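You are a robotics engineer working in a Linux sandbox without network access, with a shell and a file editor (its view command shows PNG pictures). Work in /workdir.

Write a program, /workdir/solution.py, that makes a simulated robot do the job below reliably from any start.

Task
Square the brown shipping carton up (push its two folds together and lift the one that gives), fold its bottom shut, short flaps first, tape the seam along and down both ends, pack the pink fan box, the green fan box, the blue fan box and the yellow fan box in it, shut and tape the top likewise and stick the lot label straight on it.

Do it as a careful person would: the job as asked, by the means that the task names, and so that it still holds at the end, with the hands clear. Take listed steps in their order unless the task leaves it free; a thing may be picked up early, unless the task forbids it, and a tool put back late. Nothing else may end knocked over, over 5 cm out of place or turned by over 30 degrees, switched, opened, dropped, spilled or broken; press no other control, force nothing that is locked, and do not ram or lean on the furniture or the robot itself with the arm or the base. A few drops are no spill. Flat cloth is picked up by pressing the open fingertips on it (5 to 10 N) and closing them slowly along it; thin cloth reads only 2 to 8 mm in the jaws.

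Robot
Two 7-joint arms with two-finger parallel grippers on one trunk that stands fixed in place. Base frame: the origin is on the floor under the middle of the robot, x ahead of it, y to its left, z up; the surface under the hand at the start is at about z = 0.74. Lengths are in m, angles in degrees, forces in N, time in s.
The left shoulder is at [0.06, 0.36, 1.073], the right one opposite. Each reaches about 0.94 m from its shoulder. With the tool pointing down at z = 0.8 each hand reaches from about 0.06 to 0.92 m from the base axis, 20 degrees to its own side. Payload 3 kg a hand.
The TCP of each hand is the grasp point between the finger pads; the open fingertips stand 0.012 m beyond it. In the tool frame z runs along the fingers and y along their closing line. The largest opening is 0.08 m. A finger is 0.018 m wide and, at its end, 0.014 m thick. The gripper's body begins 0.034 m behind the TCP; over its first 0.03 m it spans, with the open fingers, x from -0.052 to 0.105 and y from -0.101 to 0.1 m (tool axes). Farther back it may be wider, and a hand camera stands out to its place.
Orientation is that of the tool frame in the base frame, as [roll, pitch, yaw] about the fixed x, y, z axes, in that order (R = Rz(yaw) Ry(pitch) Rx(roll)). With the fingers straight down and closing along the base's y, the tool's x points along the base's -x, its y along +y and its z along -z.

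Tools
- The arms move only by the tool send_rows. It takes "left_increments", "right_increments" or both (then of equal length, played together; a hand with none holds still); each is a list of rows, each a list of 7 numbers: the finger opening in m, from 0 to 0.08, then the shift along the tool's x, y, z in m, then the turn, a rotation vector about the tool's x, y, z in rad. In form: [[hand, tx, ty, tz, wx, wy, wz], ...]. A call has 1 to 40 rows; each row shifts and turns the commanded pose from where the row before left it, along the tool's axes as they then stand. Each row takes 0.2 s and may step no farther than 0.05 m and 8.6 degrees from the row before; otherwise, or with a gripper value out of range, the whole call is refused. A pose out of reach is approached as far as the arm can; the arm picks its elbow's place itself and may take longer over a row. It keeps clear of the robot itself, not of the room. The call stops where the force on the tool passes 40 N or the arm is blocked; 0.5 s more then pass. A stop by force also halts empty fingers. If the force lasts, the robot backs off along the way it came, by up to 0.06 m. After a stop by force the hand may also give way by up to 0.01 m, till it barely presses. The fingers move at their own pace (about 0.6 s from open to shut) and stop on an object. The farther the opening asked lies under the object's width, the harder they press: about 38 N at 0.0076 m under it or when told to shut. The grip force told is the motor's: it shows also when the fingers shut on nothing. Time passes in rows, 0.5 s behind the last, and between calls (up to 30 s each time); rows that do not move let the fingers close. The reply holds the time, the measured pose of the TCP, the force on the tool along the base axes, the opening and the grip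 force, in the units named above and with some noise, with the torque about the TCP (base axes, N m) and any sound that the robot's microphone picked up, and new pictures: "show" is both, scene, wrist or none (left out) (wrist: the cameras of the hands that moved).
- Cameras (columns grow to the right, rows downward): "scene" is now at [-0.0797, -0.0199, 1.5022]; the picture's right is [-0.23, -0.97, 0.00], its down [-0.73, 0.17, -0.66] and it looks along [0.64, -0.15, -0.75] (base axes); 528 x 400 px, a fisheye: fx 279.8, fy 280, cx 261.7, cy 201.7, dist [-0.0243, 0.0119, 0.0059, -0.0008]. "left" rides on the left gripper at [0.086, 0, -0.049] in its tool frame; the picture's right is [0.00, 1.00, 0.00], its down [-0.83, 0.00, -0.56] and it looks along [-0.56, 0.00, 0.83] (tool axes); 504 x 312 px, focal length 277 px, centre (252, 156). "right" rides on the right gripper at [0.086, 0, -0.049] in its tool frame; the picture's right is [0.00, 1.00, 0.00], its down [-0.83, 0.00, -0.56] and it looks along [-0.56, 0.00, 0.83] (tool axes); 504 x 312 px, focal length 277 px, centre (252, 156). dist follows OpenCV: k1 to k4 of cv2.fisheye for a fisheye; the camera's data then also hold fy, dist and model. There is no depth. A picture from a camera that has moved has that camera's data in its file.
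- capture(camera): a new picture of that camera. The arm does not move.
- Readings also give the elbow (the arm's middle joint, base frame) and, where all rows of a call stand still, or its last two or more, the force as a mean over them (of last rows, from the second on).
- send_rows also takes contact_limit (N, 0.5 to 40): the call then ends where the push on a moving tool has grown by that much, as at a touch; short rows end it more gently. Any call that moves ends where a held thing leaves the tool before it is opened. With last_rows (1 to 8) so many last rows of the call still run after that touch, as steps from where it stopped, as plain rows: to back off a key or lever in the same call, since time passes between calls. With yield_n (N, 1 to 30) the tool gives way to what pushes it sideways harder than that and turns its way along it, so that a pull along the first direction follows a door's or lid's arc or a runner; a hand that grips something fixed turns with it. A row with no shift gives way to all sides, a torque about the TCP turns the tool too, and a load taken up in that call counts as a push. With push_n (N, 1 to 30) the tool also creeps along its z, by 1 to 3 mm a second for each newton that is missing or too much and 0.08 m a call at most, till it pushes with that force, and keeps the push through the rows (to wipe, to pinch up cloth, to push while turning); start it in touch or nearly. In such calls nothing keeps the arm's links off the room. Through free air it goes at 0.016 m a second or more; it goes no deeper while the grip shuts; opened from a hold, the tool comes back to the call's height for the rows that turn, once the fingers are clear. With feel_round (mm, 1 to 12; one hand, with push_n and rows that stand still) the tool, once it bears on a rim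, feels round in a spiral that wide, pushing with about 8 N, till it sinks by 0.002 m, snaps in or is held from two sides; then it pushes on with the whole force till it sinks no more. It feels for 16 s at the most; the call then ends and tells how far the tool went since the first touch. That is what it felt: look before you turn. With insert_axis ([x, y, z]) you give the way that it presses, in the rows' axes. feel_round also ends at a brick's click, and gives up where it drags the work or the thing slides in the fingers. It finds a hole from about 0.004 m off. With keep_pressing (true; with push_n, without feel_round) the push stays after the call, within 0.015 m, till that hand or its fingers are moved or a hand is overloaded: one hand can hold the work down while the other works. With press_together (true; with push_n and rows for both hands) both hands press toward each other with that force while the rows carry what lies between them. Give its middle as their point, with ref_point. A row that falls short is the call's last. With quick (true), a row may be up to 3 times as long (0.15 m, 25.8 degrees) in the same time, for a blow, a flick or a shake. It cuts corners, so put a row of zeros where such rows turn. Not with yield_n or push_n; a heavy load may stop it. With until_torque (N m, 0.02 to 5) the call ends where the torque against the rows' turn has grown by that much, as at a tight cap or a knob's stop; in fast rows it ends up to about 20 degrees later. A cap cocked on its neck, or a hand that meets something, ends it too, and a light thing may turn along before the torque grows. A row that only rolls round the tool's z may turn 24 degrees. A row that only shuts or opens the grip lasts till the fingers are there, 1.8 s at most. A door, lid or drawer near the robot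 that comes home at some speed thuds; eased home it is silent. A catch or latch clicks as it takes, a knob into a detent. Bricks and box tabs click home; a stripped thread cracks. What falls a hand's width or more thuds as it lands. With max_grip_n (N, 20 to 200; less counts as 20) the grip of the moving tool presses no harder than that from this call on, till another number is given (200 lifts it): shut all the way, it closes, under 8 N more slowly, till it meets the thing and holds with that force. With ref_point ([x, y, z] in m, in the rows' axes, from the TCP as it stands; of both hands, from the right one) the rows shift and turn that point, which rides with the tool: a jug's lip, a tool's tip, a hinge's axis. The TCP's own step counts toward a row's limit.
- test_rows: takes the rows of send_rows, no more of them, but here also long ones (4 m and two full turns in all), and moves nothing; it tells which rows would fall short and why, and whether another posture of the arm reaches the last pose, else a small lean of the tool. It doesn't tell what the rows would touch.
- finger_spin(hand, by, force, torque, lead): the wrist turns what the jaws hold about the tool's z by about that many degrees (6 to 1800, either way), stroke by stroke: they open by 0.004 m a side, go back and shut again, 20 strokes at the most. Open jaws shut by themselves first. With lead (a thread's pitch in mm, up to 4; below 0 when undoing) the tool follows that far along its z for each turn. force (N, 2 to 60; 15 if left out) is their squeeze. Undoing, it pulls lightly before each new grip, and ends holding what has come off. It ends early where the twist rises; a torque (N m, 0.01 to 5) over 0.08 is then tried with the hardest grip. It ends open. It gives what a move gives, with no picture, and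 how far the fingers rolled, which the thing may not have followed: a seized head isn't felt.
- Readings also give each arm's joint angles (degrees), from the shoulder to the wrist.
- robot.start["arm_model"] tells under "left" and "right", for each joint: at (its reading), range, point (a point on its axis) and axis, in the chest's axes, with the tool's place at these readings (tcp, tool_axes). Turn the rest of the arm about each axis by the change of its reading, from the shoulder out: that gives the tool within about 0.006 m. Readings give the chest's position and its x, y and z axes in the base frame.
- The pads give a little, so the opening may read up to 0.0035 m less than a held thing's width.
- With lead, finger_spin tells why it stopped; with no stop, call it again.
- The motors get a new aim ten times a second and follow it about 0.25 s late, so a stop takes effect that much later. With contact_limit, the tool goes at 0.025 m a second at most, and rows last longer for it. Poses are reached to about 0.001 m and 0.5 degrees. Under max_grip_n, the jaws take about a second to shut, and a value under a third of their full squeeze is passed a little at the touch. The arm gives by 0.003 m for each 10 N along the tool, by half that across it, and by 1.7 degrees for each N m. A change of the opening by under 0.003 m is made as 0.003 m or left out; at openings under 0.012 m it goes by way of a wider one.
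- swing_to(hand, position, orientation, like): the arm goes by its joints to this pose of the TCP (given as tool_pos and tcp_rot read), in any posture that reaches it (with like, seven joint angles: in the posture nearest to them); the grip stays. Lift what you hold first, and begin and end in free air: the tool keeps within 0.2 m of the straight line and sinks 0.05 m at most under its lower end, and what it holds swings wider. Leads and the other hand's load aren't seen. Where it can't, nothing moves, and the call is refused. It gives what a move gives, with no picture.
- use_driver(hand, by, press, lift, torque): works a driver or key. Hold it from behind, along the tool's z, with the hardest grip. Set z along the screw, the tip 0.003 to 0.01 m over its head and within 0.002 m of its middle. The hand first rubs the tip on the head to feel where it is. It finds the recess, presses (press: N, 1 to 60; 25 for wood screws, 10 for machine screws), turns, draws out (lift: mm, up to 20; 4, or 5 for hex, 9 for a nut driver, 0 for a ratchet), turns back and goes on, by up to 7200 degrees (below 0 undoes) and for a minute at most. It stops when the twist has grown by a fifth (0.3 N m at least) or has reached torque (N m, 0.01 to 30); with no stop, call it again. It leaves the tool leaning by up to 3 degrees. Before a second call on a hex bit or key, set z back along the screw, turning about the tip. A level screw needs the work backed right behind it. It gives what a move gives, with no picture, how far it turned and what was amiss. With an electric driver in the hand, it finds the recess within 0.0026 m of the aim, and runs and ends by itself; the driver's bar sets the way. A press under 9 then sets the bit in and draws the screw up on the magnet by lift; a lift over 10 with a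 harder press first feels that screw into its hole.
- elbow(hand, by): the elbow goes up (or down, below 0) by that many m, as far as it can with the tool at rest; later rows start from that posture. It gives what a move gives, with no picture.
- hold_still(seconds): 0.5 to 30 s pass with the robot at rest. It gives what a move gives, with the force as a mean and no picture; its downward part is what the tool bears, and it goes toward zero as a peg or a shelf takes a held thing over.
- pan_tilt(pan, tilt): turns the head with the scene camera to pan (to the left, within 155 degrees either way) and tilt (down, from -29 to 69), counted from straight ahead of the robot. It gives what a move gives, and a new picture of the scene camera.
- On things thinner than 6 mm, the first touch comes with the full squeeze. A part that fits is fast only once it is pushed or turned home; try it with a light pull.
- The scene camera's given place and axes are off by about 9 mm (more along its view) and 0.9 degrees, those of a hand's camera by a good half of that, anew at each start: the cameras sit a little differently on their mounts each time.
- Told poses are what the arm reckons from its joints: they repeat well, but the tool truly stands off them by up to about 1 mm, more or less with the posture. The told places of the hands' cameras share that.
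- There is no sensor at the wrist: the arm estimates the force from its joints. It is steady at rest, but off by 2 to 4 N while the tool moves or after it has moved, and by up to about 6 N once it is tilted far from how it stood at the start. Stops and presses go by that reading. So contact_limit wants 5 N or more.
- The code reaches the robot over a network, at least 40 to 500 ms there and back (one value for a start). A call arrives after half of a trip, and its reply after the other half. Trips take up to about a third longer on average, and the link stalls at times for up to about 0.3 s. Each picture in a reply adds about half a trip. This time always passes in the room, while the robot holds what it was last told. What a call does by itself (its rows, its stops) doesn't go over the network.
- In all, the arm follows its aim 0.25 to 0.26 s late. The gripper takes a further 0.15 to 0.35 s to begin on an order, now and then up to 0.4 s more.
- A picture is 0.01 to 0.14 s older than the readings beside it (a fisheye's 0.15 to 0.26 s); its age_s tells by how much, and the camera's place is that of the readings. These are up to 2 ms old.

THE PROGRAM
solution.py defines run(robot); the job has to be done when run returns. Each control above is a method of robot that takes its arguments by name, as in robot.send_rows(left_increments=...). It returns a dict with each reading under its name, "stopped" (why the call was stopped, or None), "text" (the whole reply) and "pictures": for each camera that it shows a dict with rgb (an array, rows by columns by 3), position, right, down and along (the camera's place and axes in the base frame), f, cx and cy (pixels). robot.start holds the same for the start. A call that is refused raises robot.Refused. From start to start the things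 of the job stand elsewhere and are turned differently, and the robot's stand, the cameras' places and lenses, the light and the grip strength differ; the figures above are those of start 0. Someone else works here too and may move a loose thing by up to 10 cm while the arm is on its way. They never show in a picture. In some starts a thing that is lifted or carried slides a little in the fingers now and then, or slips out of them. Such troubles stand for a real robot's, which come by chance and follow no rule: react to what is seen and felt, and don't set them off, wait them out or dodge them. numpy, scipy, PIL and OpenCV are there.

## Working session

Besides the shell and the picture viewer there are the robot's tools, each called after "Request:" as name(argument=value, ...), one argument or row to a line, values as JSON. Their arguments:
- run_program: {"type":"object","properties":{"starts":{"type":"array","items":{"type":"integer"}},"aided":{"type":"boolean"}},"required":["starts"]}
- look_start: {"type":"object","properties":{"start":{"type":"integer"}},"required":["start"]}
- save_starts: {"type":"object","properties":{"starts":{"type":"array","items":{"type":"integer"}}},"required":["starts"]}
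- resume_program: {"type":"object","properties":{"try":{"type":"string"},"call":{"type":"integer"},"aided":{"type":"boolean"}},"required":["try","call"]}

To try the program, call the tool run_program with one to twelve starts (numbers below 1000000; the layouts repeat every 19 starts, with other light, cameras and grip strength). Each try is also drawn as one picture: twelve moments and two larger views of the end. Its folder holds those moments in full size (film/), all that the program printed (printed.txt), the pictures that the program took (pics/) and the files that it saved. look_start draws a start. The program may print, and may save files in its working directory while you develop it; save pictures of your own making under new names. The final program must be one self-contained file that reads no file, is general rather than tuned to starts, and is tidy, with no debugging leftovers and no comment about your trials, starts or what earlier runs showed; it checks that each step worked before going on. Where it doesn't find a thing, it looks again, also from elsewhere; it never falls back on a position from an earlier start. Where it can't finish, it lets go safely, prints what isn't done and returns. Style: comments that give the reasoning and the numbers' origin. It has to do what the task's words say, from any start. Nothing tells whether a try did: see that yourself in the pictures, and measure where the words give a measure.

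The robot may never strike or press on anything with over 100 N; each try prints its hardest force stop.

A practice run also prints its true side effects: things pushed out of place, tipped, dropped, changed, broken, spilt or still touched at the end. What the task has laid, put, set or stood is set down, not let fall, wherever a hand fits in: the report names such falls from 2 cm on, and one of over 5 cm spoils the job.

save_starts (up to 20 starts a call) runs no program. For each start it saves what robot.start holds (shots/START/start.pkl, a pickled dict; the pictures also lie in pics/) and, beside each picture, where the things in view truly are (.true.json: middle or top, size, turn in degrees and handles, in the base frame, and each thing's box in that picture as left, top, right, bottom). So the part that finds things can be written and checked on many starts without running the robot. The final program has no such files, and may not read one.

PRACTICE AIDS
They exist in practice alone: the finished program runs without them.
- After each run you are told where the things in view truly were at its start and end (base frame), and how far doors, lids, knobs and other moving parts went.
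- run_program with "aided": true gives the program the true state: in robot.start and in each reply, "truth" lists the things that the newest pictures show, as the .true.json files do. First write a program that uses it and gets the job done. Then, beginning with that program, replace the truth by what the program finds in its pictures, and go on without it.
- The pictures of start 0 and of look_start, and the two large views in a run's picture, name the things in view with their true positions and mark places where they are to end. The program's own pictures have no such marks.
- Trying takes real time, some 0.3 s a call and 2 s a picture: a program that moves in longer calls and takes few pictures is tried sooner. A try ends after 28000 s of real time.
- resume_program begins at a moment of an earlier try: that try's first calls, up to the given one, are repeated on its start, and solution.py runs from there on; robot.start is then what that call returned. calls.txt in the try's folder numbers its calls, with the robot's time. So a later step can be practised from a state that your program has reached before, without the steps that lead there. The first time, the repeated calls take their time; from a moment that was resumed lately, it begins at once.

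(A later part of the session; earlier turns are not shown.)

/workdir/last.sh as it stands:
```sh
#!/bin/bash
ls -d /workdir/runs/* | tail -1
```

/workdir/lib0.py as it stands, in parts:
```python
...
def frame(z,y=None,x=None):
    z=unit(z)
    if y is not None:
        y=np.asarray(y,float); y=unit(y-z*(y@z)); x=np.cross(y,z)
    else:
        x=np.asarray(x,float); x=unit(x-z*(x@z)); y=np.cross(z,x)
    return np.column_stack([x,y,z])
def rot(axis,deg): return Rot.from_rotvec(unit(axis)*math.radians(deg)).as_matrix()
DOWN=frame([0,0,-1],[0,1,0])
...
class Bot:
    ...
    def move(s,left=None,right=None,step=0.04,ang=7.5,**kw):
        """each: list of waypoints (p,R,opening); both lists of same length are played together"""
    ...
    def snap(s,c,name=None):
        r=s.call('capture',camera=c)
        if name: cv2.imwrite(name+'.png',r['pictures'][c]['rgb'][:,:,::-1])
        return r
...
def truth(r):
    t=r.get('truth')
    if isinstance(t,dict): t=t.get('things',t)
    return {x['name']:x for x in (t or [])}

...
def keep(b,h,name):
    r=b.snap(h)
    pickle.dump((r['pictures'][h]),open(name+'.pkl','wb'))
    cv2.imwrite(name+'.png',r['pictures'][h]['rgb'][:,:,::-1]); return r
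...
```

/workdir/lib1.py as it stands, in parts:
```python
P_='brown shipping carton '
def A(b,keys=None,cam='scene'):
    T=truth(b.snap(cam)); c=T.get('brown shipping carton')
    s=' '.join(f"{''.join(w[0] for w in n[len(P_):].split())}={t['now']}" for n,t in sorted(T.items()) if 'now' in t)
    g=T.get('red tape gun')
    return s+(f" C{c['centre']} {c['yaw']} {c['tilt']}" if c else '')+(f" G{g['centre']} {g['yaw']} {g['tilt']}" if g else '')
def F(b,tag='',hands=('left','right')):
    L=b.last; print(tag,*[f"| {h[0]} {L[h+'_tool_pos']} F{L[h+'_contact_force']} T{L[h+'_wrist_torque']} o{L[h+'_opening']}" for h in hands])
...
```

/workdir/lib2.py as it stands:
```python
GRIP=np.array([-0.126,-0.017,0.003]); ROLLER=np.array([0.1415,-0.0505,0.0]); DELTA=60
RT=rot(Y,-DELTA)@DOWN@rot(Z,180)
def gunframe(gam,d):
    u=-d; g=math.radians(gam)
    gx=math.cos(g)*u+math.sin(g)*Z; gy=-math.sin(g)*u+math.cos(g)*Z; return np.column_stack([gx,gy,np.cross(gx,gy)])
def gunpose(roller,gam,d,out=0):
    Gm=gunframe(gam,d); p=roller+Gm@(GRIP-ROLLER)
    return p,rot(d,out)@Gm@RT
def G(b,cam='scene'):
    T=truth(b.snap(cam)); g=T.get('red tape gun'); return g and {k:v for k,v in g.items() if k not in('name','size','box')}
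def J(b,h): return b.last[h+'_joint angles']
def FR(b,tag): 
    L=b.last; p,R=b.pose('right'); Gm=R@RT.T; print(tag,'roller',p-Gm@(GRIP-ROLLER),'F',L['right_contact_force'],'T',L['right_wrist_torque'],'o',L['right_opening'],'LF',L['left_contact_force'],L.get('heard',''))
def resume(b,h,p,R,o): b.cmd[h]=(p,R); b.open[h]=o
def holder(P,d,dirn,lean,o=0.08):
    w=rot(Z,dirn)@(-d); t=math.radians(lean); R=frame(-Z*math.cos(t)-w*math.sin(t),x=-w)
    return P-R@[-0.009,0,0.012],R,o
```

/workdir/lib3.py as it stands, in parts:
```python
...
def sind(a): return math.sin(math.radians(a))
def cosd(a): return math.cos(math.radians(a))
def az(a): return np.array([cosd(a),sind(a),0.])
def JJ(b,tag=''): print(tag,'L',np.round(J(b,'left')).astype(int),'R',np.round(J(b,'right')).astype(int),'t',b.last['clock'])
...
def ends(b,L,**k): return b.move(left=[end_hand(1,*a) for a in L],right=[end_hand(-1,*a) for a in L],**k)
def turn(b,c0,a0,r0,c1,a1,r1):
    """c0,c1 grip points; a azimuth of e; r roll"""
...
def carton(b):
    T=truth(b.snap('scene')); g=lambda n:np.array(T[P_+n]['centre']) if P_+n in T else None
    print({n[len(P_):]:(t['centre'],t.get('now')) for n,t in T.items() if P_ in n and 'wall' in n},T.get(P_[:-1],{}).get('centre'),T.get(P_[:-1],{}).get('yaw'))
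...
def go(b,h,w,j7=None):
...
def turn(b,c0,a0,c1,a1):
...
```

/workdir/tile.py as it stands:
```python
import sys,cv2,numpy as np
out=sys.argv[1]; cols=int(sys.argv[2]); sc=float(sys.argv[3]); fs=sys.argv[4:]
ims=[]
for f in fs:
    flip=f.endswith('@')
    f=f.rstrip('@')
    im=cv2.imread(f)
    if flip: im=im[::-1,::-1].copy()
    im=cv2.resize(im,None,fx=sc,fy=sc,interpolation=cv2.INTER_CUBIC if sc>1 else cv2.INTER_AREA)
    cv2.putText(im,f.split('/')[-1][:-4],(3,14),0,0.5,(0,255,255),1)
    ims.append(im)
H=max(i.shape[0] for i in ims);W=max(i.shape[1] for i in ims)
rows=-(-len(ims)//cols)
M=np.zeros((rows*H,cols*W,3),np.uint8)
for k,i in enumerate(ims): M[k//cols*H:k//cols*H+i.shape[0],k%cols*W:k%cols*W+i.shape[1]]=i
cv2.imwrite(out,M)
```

```bash
cd /workdir && d=$(./last.sh); sed -n 7,24p $d/printed.txt | cut -c1-130; python3 tile.py v/a.png 2 1.3 $d/t2.png $d/s3.png $d/lw.png $d/rw.png; tail -3 $d/calls.txt
```

```text
wall roller e,lat,h [-0.1283  0.0007 -0.0597] F [-6.2  1.3 -5.7] T 1.4 o 0.0221 LF [1.0, 5.6, 21.0] 
wall roller e,lat,h [-0.1267  0.0007 -0.0053] F [-4.2  0.9 -5. ] T 1.27 o 0.0224 LF [1.0, 5.0, 20.6] rip, rip
30 roller e,lat,h [-0.124   0.0008  0.0002] F [-3.6  0.4 -2.5] T 1.11 o 0.0224 LF [1.2, 5.2, 20.6] rip
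60 roller e,lat,h [-0.119   0.0008  0.0053] F [-2.4  0.4 -3.8] T 0.7 o 0.0224 LF [1.3, 5.5, 20.5] 
90 roller e,lat,h [-0.1161  0.0011  0.009 ] F [-1.8  1.2 -2.7] T 0.17 o 0.0221 LF [1.4, 5.1, 20.5] 
top roller e,lat,h [-0.0743  0.0009  0.0108] F [-0.7  1.4  3. ] T 0.36 o 0.0221 LF [1.0, 6.4, 20.4] rip
aside L [  45   10   16  125  -11   26 -163] R [ 4  3 11 93 22 99 34] t 226.9
end roller e,lat,h [ 0.1158 -0.0005  0.0081] F [-0.8  0.9  1.9] T 1.36 o 0.0221 LF [-1.5, 2.6, -0.5] rip, rip, rip, rip
held roller e,lat,h [0.1161 0.001  0.0077] F [0.1 1.8 1.4] T 1.25 o 0.0221 LF [-0.9, 7.2, 24.2] 
 L [  37   29   11  114  -15    1 -173] R [-16  -6 -24 122  33 109 -34] t 247.9
(0.132, -0.001) roller e,lat,h [ 0.1364  0.0003 -0.0038] F [ 0.6  1.9 -5.4] T -0.27 o 0.0221 LF [0.2, 6.3, 23.3] 
(0.145, 0.0) roller e,lat,h [ 0.146  -0.0003  0.0013] F [-0.1  0.7 -6.1] T -0.34 o 0.0221 LF [-0.3, 7.2, 23.7] 
(0.14, -0.012) roller e,lat,h [ 0.14   -0.0002 -0.0114] F [ 0.7  0.7 -6.5] T -0.42 o 0.0221 LF [-0.3, 6.8, 23.7] 
-0.014 roller e,lat,h [ 0.1312  0.0008 -0.0084] F [ 4.2  1.2 -5.9] T -1.04 o 0.0221 LF [0.2, 6.4, 23.4] rip
-0.03 roller e,lat,h [ 0.1308  0.0004 -0.0237] F [ 3.4  0.7 -5.1] T -1.22 o 0.0224 LF [-0.1, 6.9, 23.5] rip
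-0.06 roller e,lat,h [ 0.1304  0.0007 -0.053 ] F [ 3.2  0.9 -6.3] T -0.9 o 0.0224 LF [-0.1, 7.3, 24.0] rip
 L [  37   29   11  114  -16    1 -173] R [-16  -4 -24 126  31 103 -37] t 258.9
off roller e,lat,h [ 0.2271  0.     -0.0586] F [ 0.7  0.8 -6.2] T -0.17 o 0.0224 LF [-0.8, 7.6, 24.2] snap
119 307.5 s send_rows
120 307.9 s capture
121 310.3 s swing_to
```

View /workdir/v/a.png

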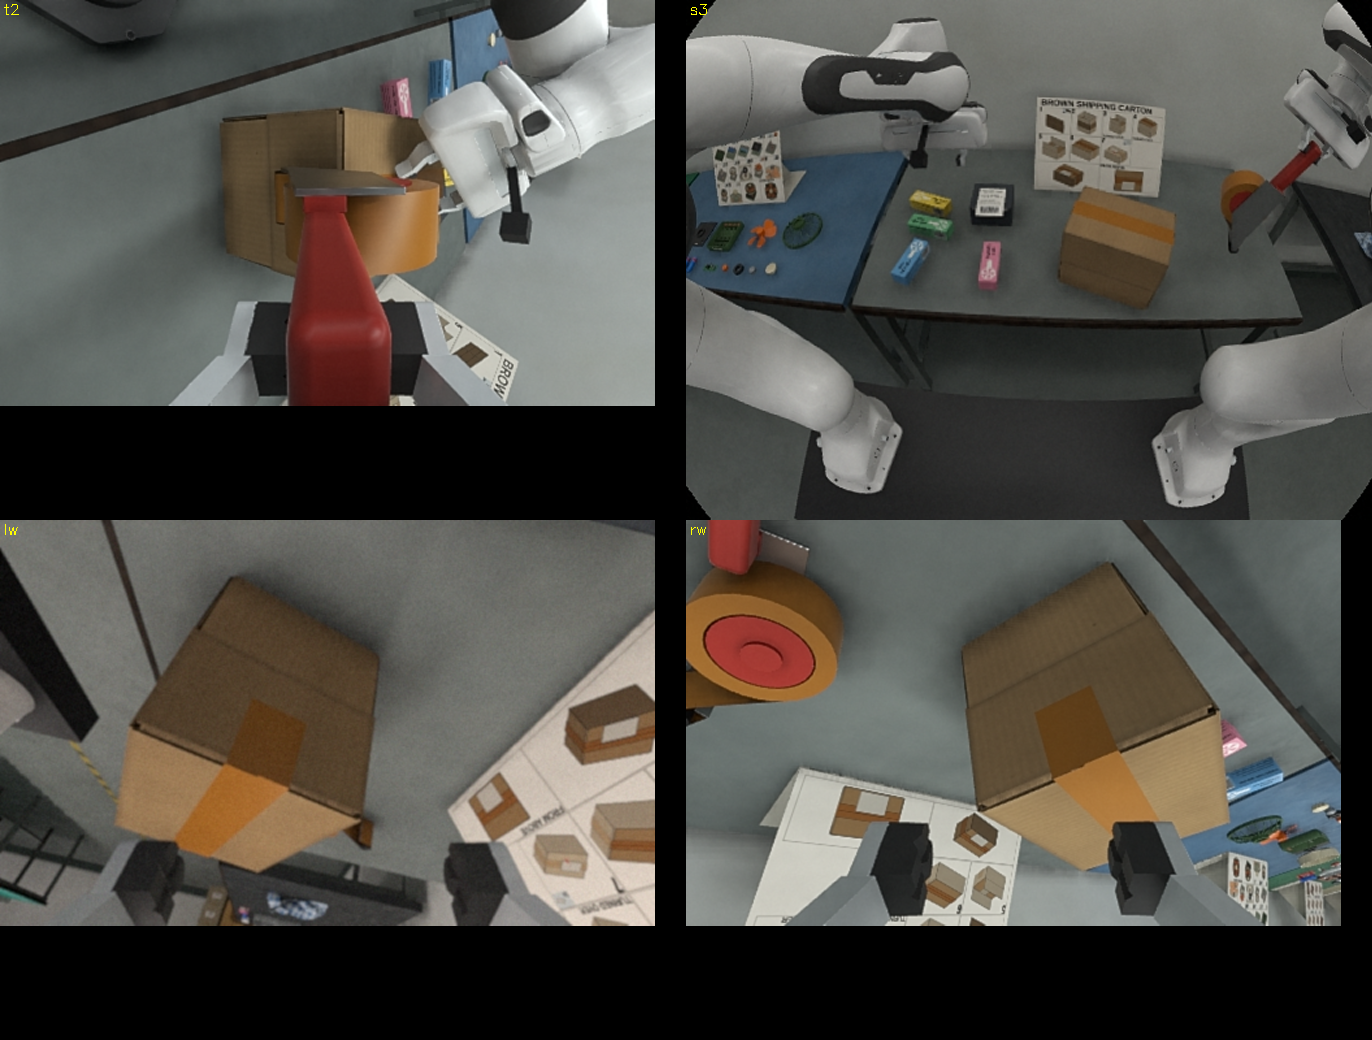

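```bash
cd /workdir && cat >> lib3.py <<'EOF'
def cpose(b,cam='scene'):
    T=truth(b.snap(cam)); c=T.get(P_[:-1])
    if c is None: return None
    a=c['yaw']+180; e=az(a); f=np.cross(e,Z); return np.array(c['centre'])+f*0.087,a,T
EOF
cat > e16.py <<'EOF'
def run(robot):
    b=Bot(robot)
    C=np.array([0.5215,-0.203,0]); a=70; e=az(a); f=np.cross(e,Z)
    turn(b,C-f*0.02+Z*0.90,a,C+f*0.0665+Z*0.8492,a); carton(b)
    turn(b,C+f*0.008+Z*0.890,a,C+f*0.061+Z*0.828,a); carton(b)
    go(b,'right',(np.array([0.5,-0.5,1.1]),DOWN)); print(A(b))
    R=frame(-Z,y=e)
    go(b,'left',(C+f*0.027+Z*1.05,R)); keep(b,'left','in0'); keep(b,'scene','s0')
    T=truth(b.snap('scene')); print({k:v for k,v in T.items() if 'inside' in k or k==P_[:-1]})
    at=lambda de,df,z=0.78:(C+e*de+f*(0.027+df)+Z*z,R,0.05)
    b.move(left=at(0,0,0.95)); b.move(left=at(0,0),step=0.01); F(b,'in',['left']); JJ(b); print(A(b)); keep(b,'left','in1')
    for de,df in ((0,0.015),(0,-0.015),(0,0),(0.03,0),(-0.03,0),(0,0)):
        b.move(left=at(de,df),step=0.004); F(b,(de,df),['left']); print(A(b))
    b.move(left=at(0,0,1.0),step=0.02); print(A(b))
EOF
cat lib0.py lib1.py lib2.py lib3.py e16.py > solution.py
```

```text
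(no output)
```

Request:
resume_program(
  try="040_start4",
  call=121,
  aided=true,
)

```text
start 4: the program crashed; ended at 359 s after 19 calls; force stops 0; side effects: pk carton left top is still touched; pk carton right top is still touched; pk label feed is still touched; picture: runs/041_start4/film.png
truly, at the start (base frame, m): brown shipping carton middle [0.545, -0.085, 0.742], turned -90.0 degrees; pink fan box middle [0.51, 0.115, 0.759], turned 0.0 degrees; brown shipping carton inside top [0.5, -0.085, 0.828], turned -90.0 degrees; green fan box middle [0.643, 0.307, 0.759], turned 76.0 degrees; blue fan box middle [0.512, 0.334, 0.759], turned 163.0 degrees; yellow fan box middle [0.744, 0.33, 0.759], turned -110.0 degrees; lot label middle [0.695, 0.13, 0.815], turned -90.0 degrees; brown shipping carton left wall middle [0.545, -0.05, 0.749], turned to 2.0 degrees (shut 90.0, open 0.0); brown shipping carton left bottom flap middle [0.455, -0.05, 0.749], turned to 0.0 degrees (shut 90.0, open 0.0); brown shipping carton front bottom flap middle [0.451, -0.085, 0.742], turned to 0.0 degrees (shut 90.0, open 0.0); brown shipping carton left top flap middle [0.635, -0.05, 0.749], turned to 0.0 degrees (shut 90.0, open 0.0); brown shipping carton back wall middle [0.545, -0.255, 0.752], turned to 178.0 degrees (shut 90.0, open 0.0); brown shipping carton front top flap middle [0.639, -0.085, 0.742], turned to 0.0 degrees (shut 90.0, open 0.0); brown shipping carton back bottom flap middle [0.451, -0.255, 0.752], turned to 0.0 degrees (shut 90.0, open 0.0); brown shipping carton back top flap middle [0.639, -0.255, 0.752], turned to 0.0 degrees (shut 90.0, open 0.0); label feeder middle [0.721, 0.13, 0.777], turned -90.0 degrees
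truly, at the end (base frame, m): brown shipping carton middle [0.607, -0.234, 0.792], turned -109.0 degrees; pink fan box middle [0.51, 0.115, 0.759], turned 0.0 degrees; green fan box middle [0.643, 0.307, 0.759], turned 76.0 degrees; blue fan box middle [0.512, 0.334, 0.759], turned 163.0 degrees; yellow fan box middle [0.744, 0.33, 0.759], turned -110.0 degrees; lot label middle [0.695, 0.13, 0.815], turned -90.0 degrees; brown shipping carton right top flap middle [0.486, -0.319, 0.882], turned to 0.3 degrees (shut 90.0, open 0.0); brown shipping carton left top flap middle [0.565, -0.089, 0.882], turned to 0.1 degrees (shut 90.0, open 0.0); brown shipping carton right wall middle [0.486, -0.319, 0.792], turned to 90.7 degrees (shut 90.0, open 0.0); brown shipping carton front top flap middle [0.607, -0.233, 0.886], turned to 0.8 degrees (shut 90.0, open 0.0); brown shipping carton front bottom flap middle [0.567, -0.219, 0.742], turned to 90.3 degrees (shut 90.0, open 0.0); red tape gun middle [0.585, -0.515, 0.769], turned 10.0 degrees; brown shipping carton back bottom flap middle [0.485, -0.189, 0.742], turned to 90.3 degrees (shut 90.0, open 0.0); brown shipping carton back top flap middle [0.445, -0.175, 0.886], turned to 1.2 degrees (shut 90.0, open 0.0); brown shipping carton back wall middle [0.444, -0.174, 0.792], turned to 89.3 degrees (shut 90.0, open 0.0); label feeder middle [0.721, 0.13, 0.777], turned -90.0 degrees
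truly, parts that move: brown shipping carton left wall turns from 90 (shut) to 0 (open) degrees: 2 at the start, 2 to 2 on the way, 2 at the end; brown shipping carton left bottom flap turns from 90 (shut) to 0 (open) degrees: 0 at the start, 0 to 0 on the way, 0 at the end; brown shipping carton front bottom flap turns from 90 (shut) to 0 (open) degrees: 0 at the start, 0 to 90.3 on the way, 90.3 at the end; brown shipping carton left top flap turns from 90 (shut) to 0 (open) degrees: 0 at the start, 0 to 0.1 on the way, 0.1 at the end; brown shipping carton back wall turns from 90 (shut) to 0 (open) degrees: 178 at the start, 89.2 to 178 on the way, 89.3 at the end; brown shipping carton front top flap turns from 90 (shut) to 0 (open) degrees: 0 at the start, 0 to 1.8 on the way, 0.8 at the end; brown shipping carton back bottom flap turns from 90 (shut) to 0 (open) degrees: 0 at the start, 0 to 90.3 on the way, 90.3 at the end; brown shipping carton back top flap turns from 90 (shut) to 0 (open) degrees: 0 at the start, 0 to 2.3 on the way, 1.2 at the end
0.33, 0.3] o0.0162 | r [0.5391, -0.3543, 0.863] F[-3.5, -12.5, -1.4] T[0.54, 0.18, 0.18] o0.016
 L [20 58  5 79 85 81 43] R [-29  29   6 133  84  83  18] t 329.7
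low | l [0.6326, -0.0976, 0.8501] F[4.1, 13.2, -1.3] T[-0.33, 0.25, 0.29] o0.0162 | r [0.5392, -0.354, 0.8502] F[-4.4, -10.8, -2.1] T[0.42, 0.2, 0.11] o0.016
out L [23 28 -4 85 64 80 69] R [-32 -12   3 136  61  81  56] t 335.6
{'right wall': ([0.522, -0.334, 0.828], 90.8), 'back wall': ([0.565, -0.218, 0.742], 89.2)} [0.564, -0.22, 0.915] -110.0
go left [ 17  30   0 120  90  80 -70] [ 12  28   5 102  86  92 -40] err [0.4 0.1 0.4] [-0.26 -0.12 -0.  ] 
go right [-34  30   0 120  90  80 -70] [-30  -7  -7 148  76 100 -52] err [-0.3 -0.   0.1] [ 0.16  0.15 -0.1 ] 
near L [ 16  48   8  96  88  84 -54] R [-30  24   4 143  83  90 -77] t 346.9
 | l [0.576, -0.0737, 0.8899] F[2.0, 2.9, -2.8] T[-0.55, 0.28, 0.22] o0.0162 | r [0.4821, -0.3376, 0.8898] F[0.7, -0.9, -0.2] T[0.14, 0.22, 0.02] o0.016
[ 0.5769 -0.0742  0.89  ] [ 0.4811 -0.3373  0.89  ]
touch | l [0.5751, -0.0776, 0.89] F[2.5, 12.8, -1.0] T[-0.4, 0.28, 0.41] o0.0162 | r [0.4839, -0.3337, 0.8897] F[-3.2, -11.9, 0.8] T[0.28, 0.22, 0.11] o0.0162
turned | l [0.625, -0.0948, 0.84] F[3.0, 11.7, -1.7] T[-0.24, 0.23, 0.24] o0.0162 | r [0.5344, -0.3522, 0.841] F[-3.8, -12.4, -1.9] T[0.47, 0.13, 0.07] o0.016
 L [20 60  5 80 84 80 42] R [-29  32   5 132  84  83  15] t 357.5
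STOP stopped in row 2 (left hand): the arm was blocked (hand on something outside); the commanded pose is now the measured one []
Traceback (most recent call last):
  File "solution.py", line 308, in run
    turn(b,C+f*0.008+Z*0.890,a,C+f*0.061+Z*0.828,a); carton(b)
    ~~~~^^^^^^^^^^^^^^^^^^^^^^^^^^^^^^^^^^^^^^^^^^^
  File "solution.py", line 231, in turn
    ends(b,[(c1,e1,r1,h)],step=0.003); F(b,'low')
    ~~~~^^^^^^^^^^^^^^^^^^^^^^^^^^^^^
  File "solution.py", line 145, in ends
    def ends(b,L,**k): return b.move(left=[end_hand(1,*a) for a in L],right=[end_hand(-1,*a) for a in L],**k)
                              ~~~~~~^^^^^^^^^^^^^^^^^^^^^^^^^^^^^^^^^^^^^^^^^^^^^^^^^^^^^^^^^^^^^^^^^^^^^^^^^
  File "solution.py", line 58, in move
    if not getattr(s,'lax',False): raise RuntimeError('stop')
                                   ^^^^^^^^^^^^^^^^^^^^^^^^^^
RuntimeError: stop
```

```bash
cd /workdir && d=$(./last.sh); grep -v '^go\|^\[\|^ |' $d/printed.txt | head -20 | cut -c1-200; python3 tile.py v/a.png 3 1.1 $d/s0.png $d/in0.png $d/in1.png; grep -n swing $d/calls.txt | tail -3
```

```text
near L [ 18  44   6 103  89  86 -57] R [-30  19   3 149  83  90 -78] t 319.7
touch | l [0.551, -0.0691, 0.8997] F[4.1, 13.0, -1.2] T[-0.46, 0.21, 0.27] o0.0162 | r [0.4583, -0.3242, 0.8995] F[-4.6, -13.1, -0.2] T[0.33, 0.23, 0.26] o0.016
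turned | l [0.6328, -0.0979, 0.8625] F[4.1, 13.2, -3.4] T[-0.58, 0.33, 0.3] o0.0162 | r [0.5391, -0.3543, 0.863] F[-3.5, -12.5, -1.4] T[0.54, 0.18, 0.18] o0.016
 L [20 58  5 79 85 81 43] R [-29  29   6 133  84  83  18] t 329.7
low | l [0.6326, -0.0976, 0.8501] F[4.1, 13.2, -1.3] T[-0.33, 0.25, 0.29] o0.0162 | r [0.5392, -0.354, 0.8502] F[-4.4, -10.8, -2.1] T[0.42, 0.2, 0.11] o0.016
out L [23 28 -4 85 64 80 69] R [-32 -12   3 136  61  81  56] t 335.6
{'right wall': ([0.522, -0.334, 0.828], 90.8), 'back wall': ([0.565, -0.218, 0.742], 89.2)} [0.564, -0.22, 0.915] -110.0
near L [ 16  48   8  96  88  84 -54] R [-30  24   4 143  83  90 -77] t 346.9
touch | l [0.5751, -0.0776, 0.89] F[2.5, 12.8, -1.0] T[-0.4, 0.28, 0.41] o0.0162 | r [0.4839, -0.3337, 0.8897] F[-3.2, -11.9, 0.8] T[0.28, 0.22, 0.11] o0.0162
turned | l [0.625, -0.0948, 0.84] F[3.0, 11.7, -1.7] T[-0.24, 0.23, 0.24] o0.0162 | r [0.5344, -0.3522, 0.841] F[-3.8, -12.4, -1.9] T[0.47, 0.13, 0.07] o0.016
 L [20 60  5 80 84 80 42] R [-29  32   5 132  84  83  15] t 357.5
STOP stopped in row 2 (left hand): the arm was blocked (hand on something outside); the commanded pose is now the measured one []
Traceback (most recent call last):
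  File "solution.py", line 308, in run
    turn(b,C+f*0.008+Z*0.890,a,C+f*0.061+Z*0.828,a); carton(b)
    ~~~~^^^^^^^^^^^^^^^^^^^^^^^^^^^^^^^^^^^^^^^^^^^
123:123 316.2 s swing_to
133:133 339.8 s swing_to
134:134 343.4 s swing_to[ WARN:0@0.007] global loadsave.cpp:275 findDecoder imread_('/workdir/runs/041_start4/s0.png'): can't open/read file: check file path/integrity
Traceback (most recent call last):
  File "/workdir/tile.py", line 9, in <module>
    im=cv2.resize(im,None,fx=sc,fy=sc,interpolation=cv2.INTER_CUBIC if sc>1 else cv2.INTER_AREA)
cv2.error: OpenCV(4.12.0) /io/opencv/modules/imgproc/src/resize.cpp:4208: error: (-215:Assertion failed) !ssize.empty() in function 'resize'
```

```bash
cd /workdir && cat >> lib3.py <<'EOF'
def end_hand(side,c,e,roll,half,tilt=None,tl=None):
    n=-side*e; u=rot(e,roll)@Z; t=6*cosd(roll) if tilt is None else tilt
    if side==1 and tl is not None: t=tl
    R=frame(n*cosd(t)-u*sind(t),x=u)
    return c-n*half+u*0.009-R@[0.009,0,0.012],R,0.02
def turn(b,c0,a0,c1,a1,tl=6):
    e0,e1=az(a0),az(a1); h=0.1175; r0,r1=-90,0
    hi=lambda c,z=1.02:np.array([c[0],c[1],z])
    for s,hd in((1,'left'),(-1,'right')): go(b,hd,end_hand(s,hi(c0,1.08),e0,r0,0.19),-70)
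    ends(b,[(hi(c0),e0,r0,0.15),(c0,e0,r0,0.14)]); ends(b,[(c0,e0,r0,0.128)],step=0.01)
    ends(b,[(c0,e0,r0,h)],step=0.003); F(b,'touch')
    ends(b,[(c0+Z*0.02,e0,r0,h)],step=0.01)
    L=[(hi(c0),e0,r0,h)]+[(hi(c0+(c1-c0)*t),az(a0+(a1-a0)*t),r0+(r1-r0)*t,h) for t in np.linspace(0,1,19)[1:]]+[(c1+Z*0.035,e1,r1,h)]
    r=ends(b,L,step=0.02)
    ends(b,[(c1+Z*0.035*(1-t),e1,r1,h,6,6+(tl-6)*min(1,t*1.15)) for t in np.linspace(0,1,13)[1:]],step=0.003); F(b,'low')
    ends(b,[(c1,e1,r1,0.13,6,tl)],step=0.004)
    ends(b,[(c1,e1,r1,0.145,6,tl),(hi(c1,1.0),e1,r1,0.16,6,tl),(hi(c1,1.1),e1,r1,0.2,30)]); JJ(b,'out')
EOF
sed -i 's/turn(b,C+f\*0.008+Z\*0.890,a,C+f\*0.061+Z\*0.828,a)/turn(b,C+f*0.013+Z*0.889,a,C+f*0.060+Z*0.823,a,27)/' e16.py
python3 - <<'EOF'
s=open('/workdir/e16.py').read()
s=s.replace("    turn(b,C-f*0.02+Z*0.90,a,C+f*0.0665+Z*0.8492,a); carton(b)\n","")
s=s.replace("    R=frame(-Z,y=e)\n","    c,a2,T=cpose(b); print(c,a2); C=C*0+[*(2*np.array(T[P_[:-1]]['centre'])-c)[:2],0]; print(C); e=az(a2); f=np.cross(e,Z)\n    R=frame(-Z,y=e)\n")
open('/workdir/e16.py','w').write(s)
EOF
cat lib0.py lib1.py lib2.py lib3.py e16.py > solution.py
```

```text
(no output)
```

Request:
resume_program(
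  try="041_start4",
  call=132,
  aided=true,
)

```text
start 4: the program ran to its end; ended at 405 s after 36 calls; force stops 0; side effects: none; picture: runs/042_start4/film.png
truly, at the start (base frame, m): brown shipping carton middle [0.545, -0.085, 0.742], turned -90.0 degrees; pink fan box middle [0.51, 0.115, 0.759], turned 0.0 degrees; brown shipping carton inside top [0.5, -0.085, 0.828], turned -90.0 degrees; green fan box middle [0.643, 0.307, 0.759], turned 76.0 degrees; blue fan box middle [0.512, 0.334, 0.759], turned 163.0 degrees; yellow fan box middle [0.744, 0.33, 0.759], turned -110.0 degrees; lot label middle [0.695, 0.13, 0.815], turned -90.0 degrees; brown shipping carton left wall middle [0.545, -0.05, 0.749], turned to 2.0 degrees (shut 90.0, open 0.0); brown shipping carton left bottom flap middle [0.455, -0.05, 0.749], turned to 0.0 degrees (shut 90.0, open 0.0); brown shipping carton front bottom flap middle [0.451, -0.085, 0.742], turned to 0.0 degrees (shut 90.0, open 0.0); brown shipping carton left top flap middle [0.635, -0.05, 0.749], turned to 0.0 degrees (shut 90.0, open 0.0); brown shipping carton back wall middle [0.545, -0.255, 0.752], turned to 178.0 degrees (shut 90.0, open 0.0); brown shipping carton front top flap middle [0.639, -0.085, 0.742], turned to 0.0 degrees (shut 90.0, open 0.0); brown shipping carton back bottom flap middle [0.451, -0.255, 0.752], turned to 0.0 degrees (shut 90.0, open 0.0); brown shipping carton back top flap middle [0.639, -0.255, 0.752], turned to 0.0 degrees (shut 90.0, open 0.0); label feeder middle [0.721, 0.13, 0.777], turned -90.0 degrees
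truly, at the end (base frame, m): brown shipping carton middle [0.6, -0.249, 0.792], turned -111.0 degrees; pink fan box middle [0.51, 0.115, 0.759], turned 0.0 degrees; brown shipping carton inside top [0.519, -0.218, 0.748], turned -111.0 degrees; blue fan box middle [0.512, 0.334, 0.759], turned 163.0 degrees; lot label middle [0.695, 0.13, 0.815], turned -90.0 degrees; brown shipping carton front top flap middle [0.599, -0.249, 0.886], turned to 0.7 degrees (shut 90.0, open 0.0); brown shipping carton back top flap middle [0.439, -0.185, 0.886], turned to 0.7 degrees (shut 90.0, open 0.0); brown shipping carton left top flap middle [0.562, -0.103, 0.882], turned to 0.0 degrees (shut 90.0, open 0.0); brown shipping carton right top flap middle [0.475, -0.332, 0.882], turned to -1.2 degrees (shut 90.0, open 0.0); brown shipping carton left wall middle [0.562, -0.103, 0.792], turned to 90.7 degrees (shut 90.0, open 0.0); brown shipping carton back wall middle [0.438, -0.185, 0.792], turned to 89.3 degrees (shut 90.0, open 0.0); brown shipping carton right wall middle [0.475, -0.331, 0.792], turned to 90.7 degrees (shut 90.0, open 0.0); brown shipping carton front bottom flap middle [0.559, -0.234, 0.742], turned to 90.2 degrees (shut 90.0, open 0.0); brown shipping carton left bottom flap middle [0.546, -0.143, 0.746], turned to 90.0 degrees (shut 90.0, open 0.0); brown shipping carton back bottom flap middle [0.478, -0.201, 0.742], turned to 90.2 degrees (shut 90.0, open 0.0); brown shipping carton right bottom flap middle [0.491, -0.291, 0.746], turned to 90.0 degrees (shut 90.0, open 0.0)
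truly, parts that move: brown shipping carton left wall turns from 90 (shut) to 0 (open) degrees: 2 at the start, 2 to 90.8 on the way, 90.7 at the end; brown shipping carton left bottom flap turns from 90 (shut) to 0 (open) degrees: 0 at the start, 0 to 90 on the way, 90 at the end; brown shipping carton front bottom flap turns from 90 (shut) to 0 (open) degrees: 0 at the start, 0 to 90.3 on the way, 90.2 at the end; brown shipping carton left top flap turns from 90 (shut) to 0 (open) degrees: 0 at the start, 0 to 0 on the way, 0 at the end; brown shipping carton back wall turns from 90 (shut) to 0 (open) degrees: 178 at the start, 89.2 to 178 on the way, 89.3 at the end; brown shipping carton front top flap turns from 90 (shut) to 0 (open) degrees: 0 at the start, 0 to 1.4 on the way, 0.7 at the end; brown shipping carton back bottom flap turns from 90 (shut) to 0 (open) degrees: 0 at the start, 0 to 90.3 on the way, 90.2 at the end; brown shipping carton back top flap turns from 90 (shut) to 0 (open) degrees: 0 at the start, 0 to 1.2 on the way, 0.7 at the end
  0. ] [0.2 0.3 0.2] 
btf=1.2 bw=89.3 ftf=0.8 ltf=0.0 lw=90.7 rbf=90.0 rtf=-0.0 rw=90.7 C[0.604, -0.234, 0.792] -109.0 90 G[0.585, -0.515, 0.769] 10.0 0
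[ 0.6863 -0.2623  0.792 ] 71.0
[ 0.5217 -0.2057  0.    ]
go left [ 50  15   0 110   0  60  31] [50 42  0 60  0 78 31] err [ 0.  -0.1 -0.7] [ 0.09 -0.03  0.  ] 
{'brown shipping carton': {'name': 'brown shipping carton', 'centre': [0.604, -0.234, 0.792], 'size': [0.24, 0.101, 0.004], 'yaw': -109.0, 'tilt': 90, 'foot_top_z': [0.742, 0.843]}, 'brown shipping carton inside': {'name': 'brown shipping carton inside', 'top': [0.522, -0.205, 0.748], 'size': [0.228, 0.158], 'yaw': -109.0}}
in | l [0.5472, -0.2145, 0.7808] F[-1.1, 2.3, -2.2] T[-0.32, -0.02, 0.15] o0.0504
 L [49 59  0 69  0 51 31] R [-18 -16   0 132   0  65 -18] t 381.7
bbf=90.3 btf=1.2 bw=89.3 fbf=90.3 ftf=0.8 lbf=90.0 ltf=0.0 lw=90.7 rbf=90.0 rtf=-0.0 rw=90.7 C[0.604, -0.234, 0.792] -109.0 90 G[0.585, -0.515, 0.769] 10.0 0
(0, 0.015) | l [0.5612, -0.2197, 0.7809] F[-1.9, 2.1, -0.5] T[-0.21, -0.3, 0.08] o0.0504
bbf=90.3 btf=1.1 bw=89.3 fbf=90.3 ftf=0.8 lbf=90.0 lw=90.7 rbf=90.0 rtf=-0.0 rw=90.7 C[0.612, -0.237, 0.792] -109.0 90 G[0.585, -0.515, 0.769] 10.0 0
(0, -0.015) | l [0.5328, -0.2097, 0.7809] F[0.1, 1.4, -1.8] T[-0.07, -0.18, 0.05] o0.0504
bbf=90.2 btf=1.1 bw=89.3 fbf=90.2 ftf=0.8 lbf=90.0 lw=90.7 rbf=90.0 rtf=-0.0 rw=90.7 C[0.592, -0.23, 0.792] -109.0 90 G[0.585, -0.515, 0.769] 10.0 0
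(0, 0) | l [0.5466, -0.2144, 0.7809] F[-2.6, 2.8, -1.8] T[-0.53, -0.3, -0.02] o0.0504
bbf=90.2 btf=1.1 bw=89.3 fbf=90.2 ftf=0.8 lbf=90.0 lw=90.7 rbf=90.0 rtf=-0.0 rw=90.7 C[0.598, -0.232, 0.792] -109.0 90 G[0.585, -0.515, 0.769] 10.0 0
(0.03, 0) | l [0.557, -0.1862, 0.7807] F[-1.3, 1.3, -0.3] T[-0.06, -0.15, 0.0] o0.0504
bbf=90.2 btf=1.1 bw=89.3 fbf=90.2 ftf=0.7 lbf=90.0 ltf=0.0 lw=90.7 rbf=90.0 rtf=-0.0 rw=90.7 C[0.605, -0.222, 0.792] -107.0 90 G[0.585, -0.515, 0.769] 10.0 0
(-0.03, 0) | l [0.5376, -0.2427, 0.7805] F[0.7, 4.8, -0.2] T[-0.49, 0.11, 0.14] o0.0504
bbf=90.2 btf=1.1 bw=89.3 fbf=90.2 ftf=0.7 lbf=90.0 lw=90.7 rbf=90.0 rtf=-1.2 rw=90.7 C[0.602, -0.25, 0.792] -111.0 90 G[0.585, -0.515, 0.769] 10.0 0
(0, 0) | l [0.5475, -0.2144, 0.7811] F[-0.3, 0.9, -1.7] T[-0.16, -0.04, -0.01] o0.0504
bbf=90.2 btf=1.1 bw=89.3 fbf=90.2 ftf=0.7 lbf=90.0 lw=90.7 rbf=90.0 rtf=-1.2 rw=90.7 C[0.6, -0.25, 0.792] -111.0 90 G[0.585, -0.515, 0.769] 10.0 0
bbf=90.2 btf=0.7 bw=89.3 fbf=90.2 ftf=0.7 lbf=90.0 ltf=0.0 lw=90.7 rbf=90.0 rtf=-1.2 rw=90.7 C[0.6, -0.249, 0.792] -111.0 90
```

```bash
cd /workdir && d=$(./last.sh); grep -v '^go' $d/printed.txt | head -9 | cut -c1-200; python3 tile.py v/a.png 3 1.1 $d/s0.png $d/in0.png $d/in1.png; grep -n swing $d/calls.txt | tail -3
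```

```text
touch | l [0.5812, -0.0798, 0.8884] F[0.7, 14.6, 0.1] T[-0.21, 0.18, 0.55] o0.0199 | r [0.4888, -0.3353, 0.8886] F[-3.3, -13.9, 1.9] T[0.33, 0.23, 0.23] o0.0202
low | l [0.6267, -0.0963, 0.837] F[1.7, 11.8, 12.6] T[-0.79, 0.5, 0.18] o0.0202 | r [0.5327, -0.354, 0.8261] F[-6.1, -16.3, 5.5] T[0.61, 0.07, 0.16] o0.0199
out L [25 28 -8 86 65 81 68] R [-30 -13   1 137  60  81  56] t 366.1
{'right wall': ([0.482, -0.319, 0.792], 90.7), 'left wall': ([0.563, -0.089, 0.792], 90.7), 'back wall': ([0.441, -0.174, 0.792], 89.3)} [0.604, -0.234, 0.792] -109.0
btf=1.2 bw=89.3 ftf=0.8 ltf=0.0 lw=90.7 rbf=90.0 rtf=-0.0 rw=90.7 C[0.604, -0.234, 0.792] -109.0 90 G[0.585, -0.515, 0.769] 10.0 0
[ 0.6863 -0.2623  0.792 ] 71.0
[ 0.5217 -0.2057  0.    ]
{'brown shipping carton': {'name': 'brown shipping carton', 'centre': [0.604, -0.234, 0.792], 'size': [0.24, 0.101, 0.004], 'yaw': -109.0, 'tilt': 90, 'foot_top_z': [0.742, 0.843]}, 'brown shipping ca
in | l [0.5472, -0.2145, 0.7808] F[-1.1, 2.3, -2.2] T[-0.32, -0.02, 0.15] o0.0504
134:134 343.4 s swing_to
144:144 369.4 s swing_to
147:147 374.1 s swing_to
```

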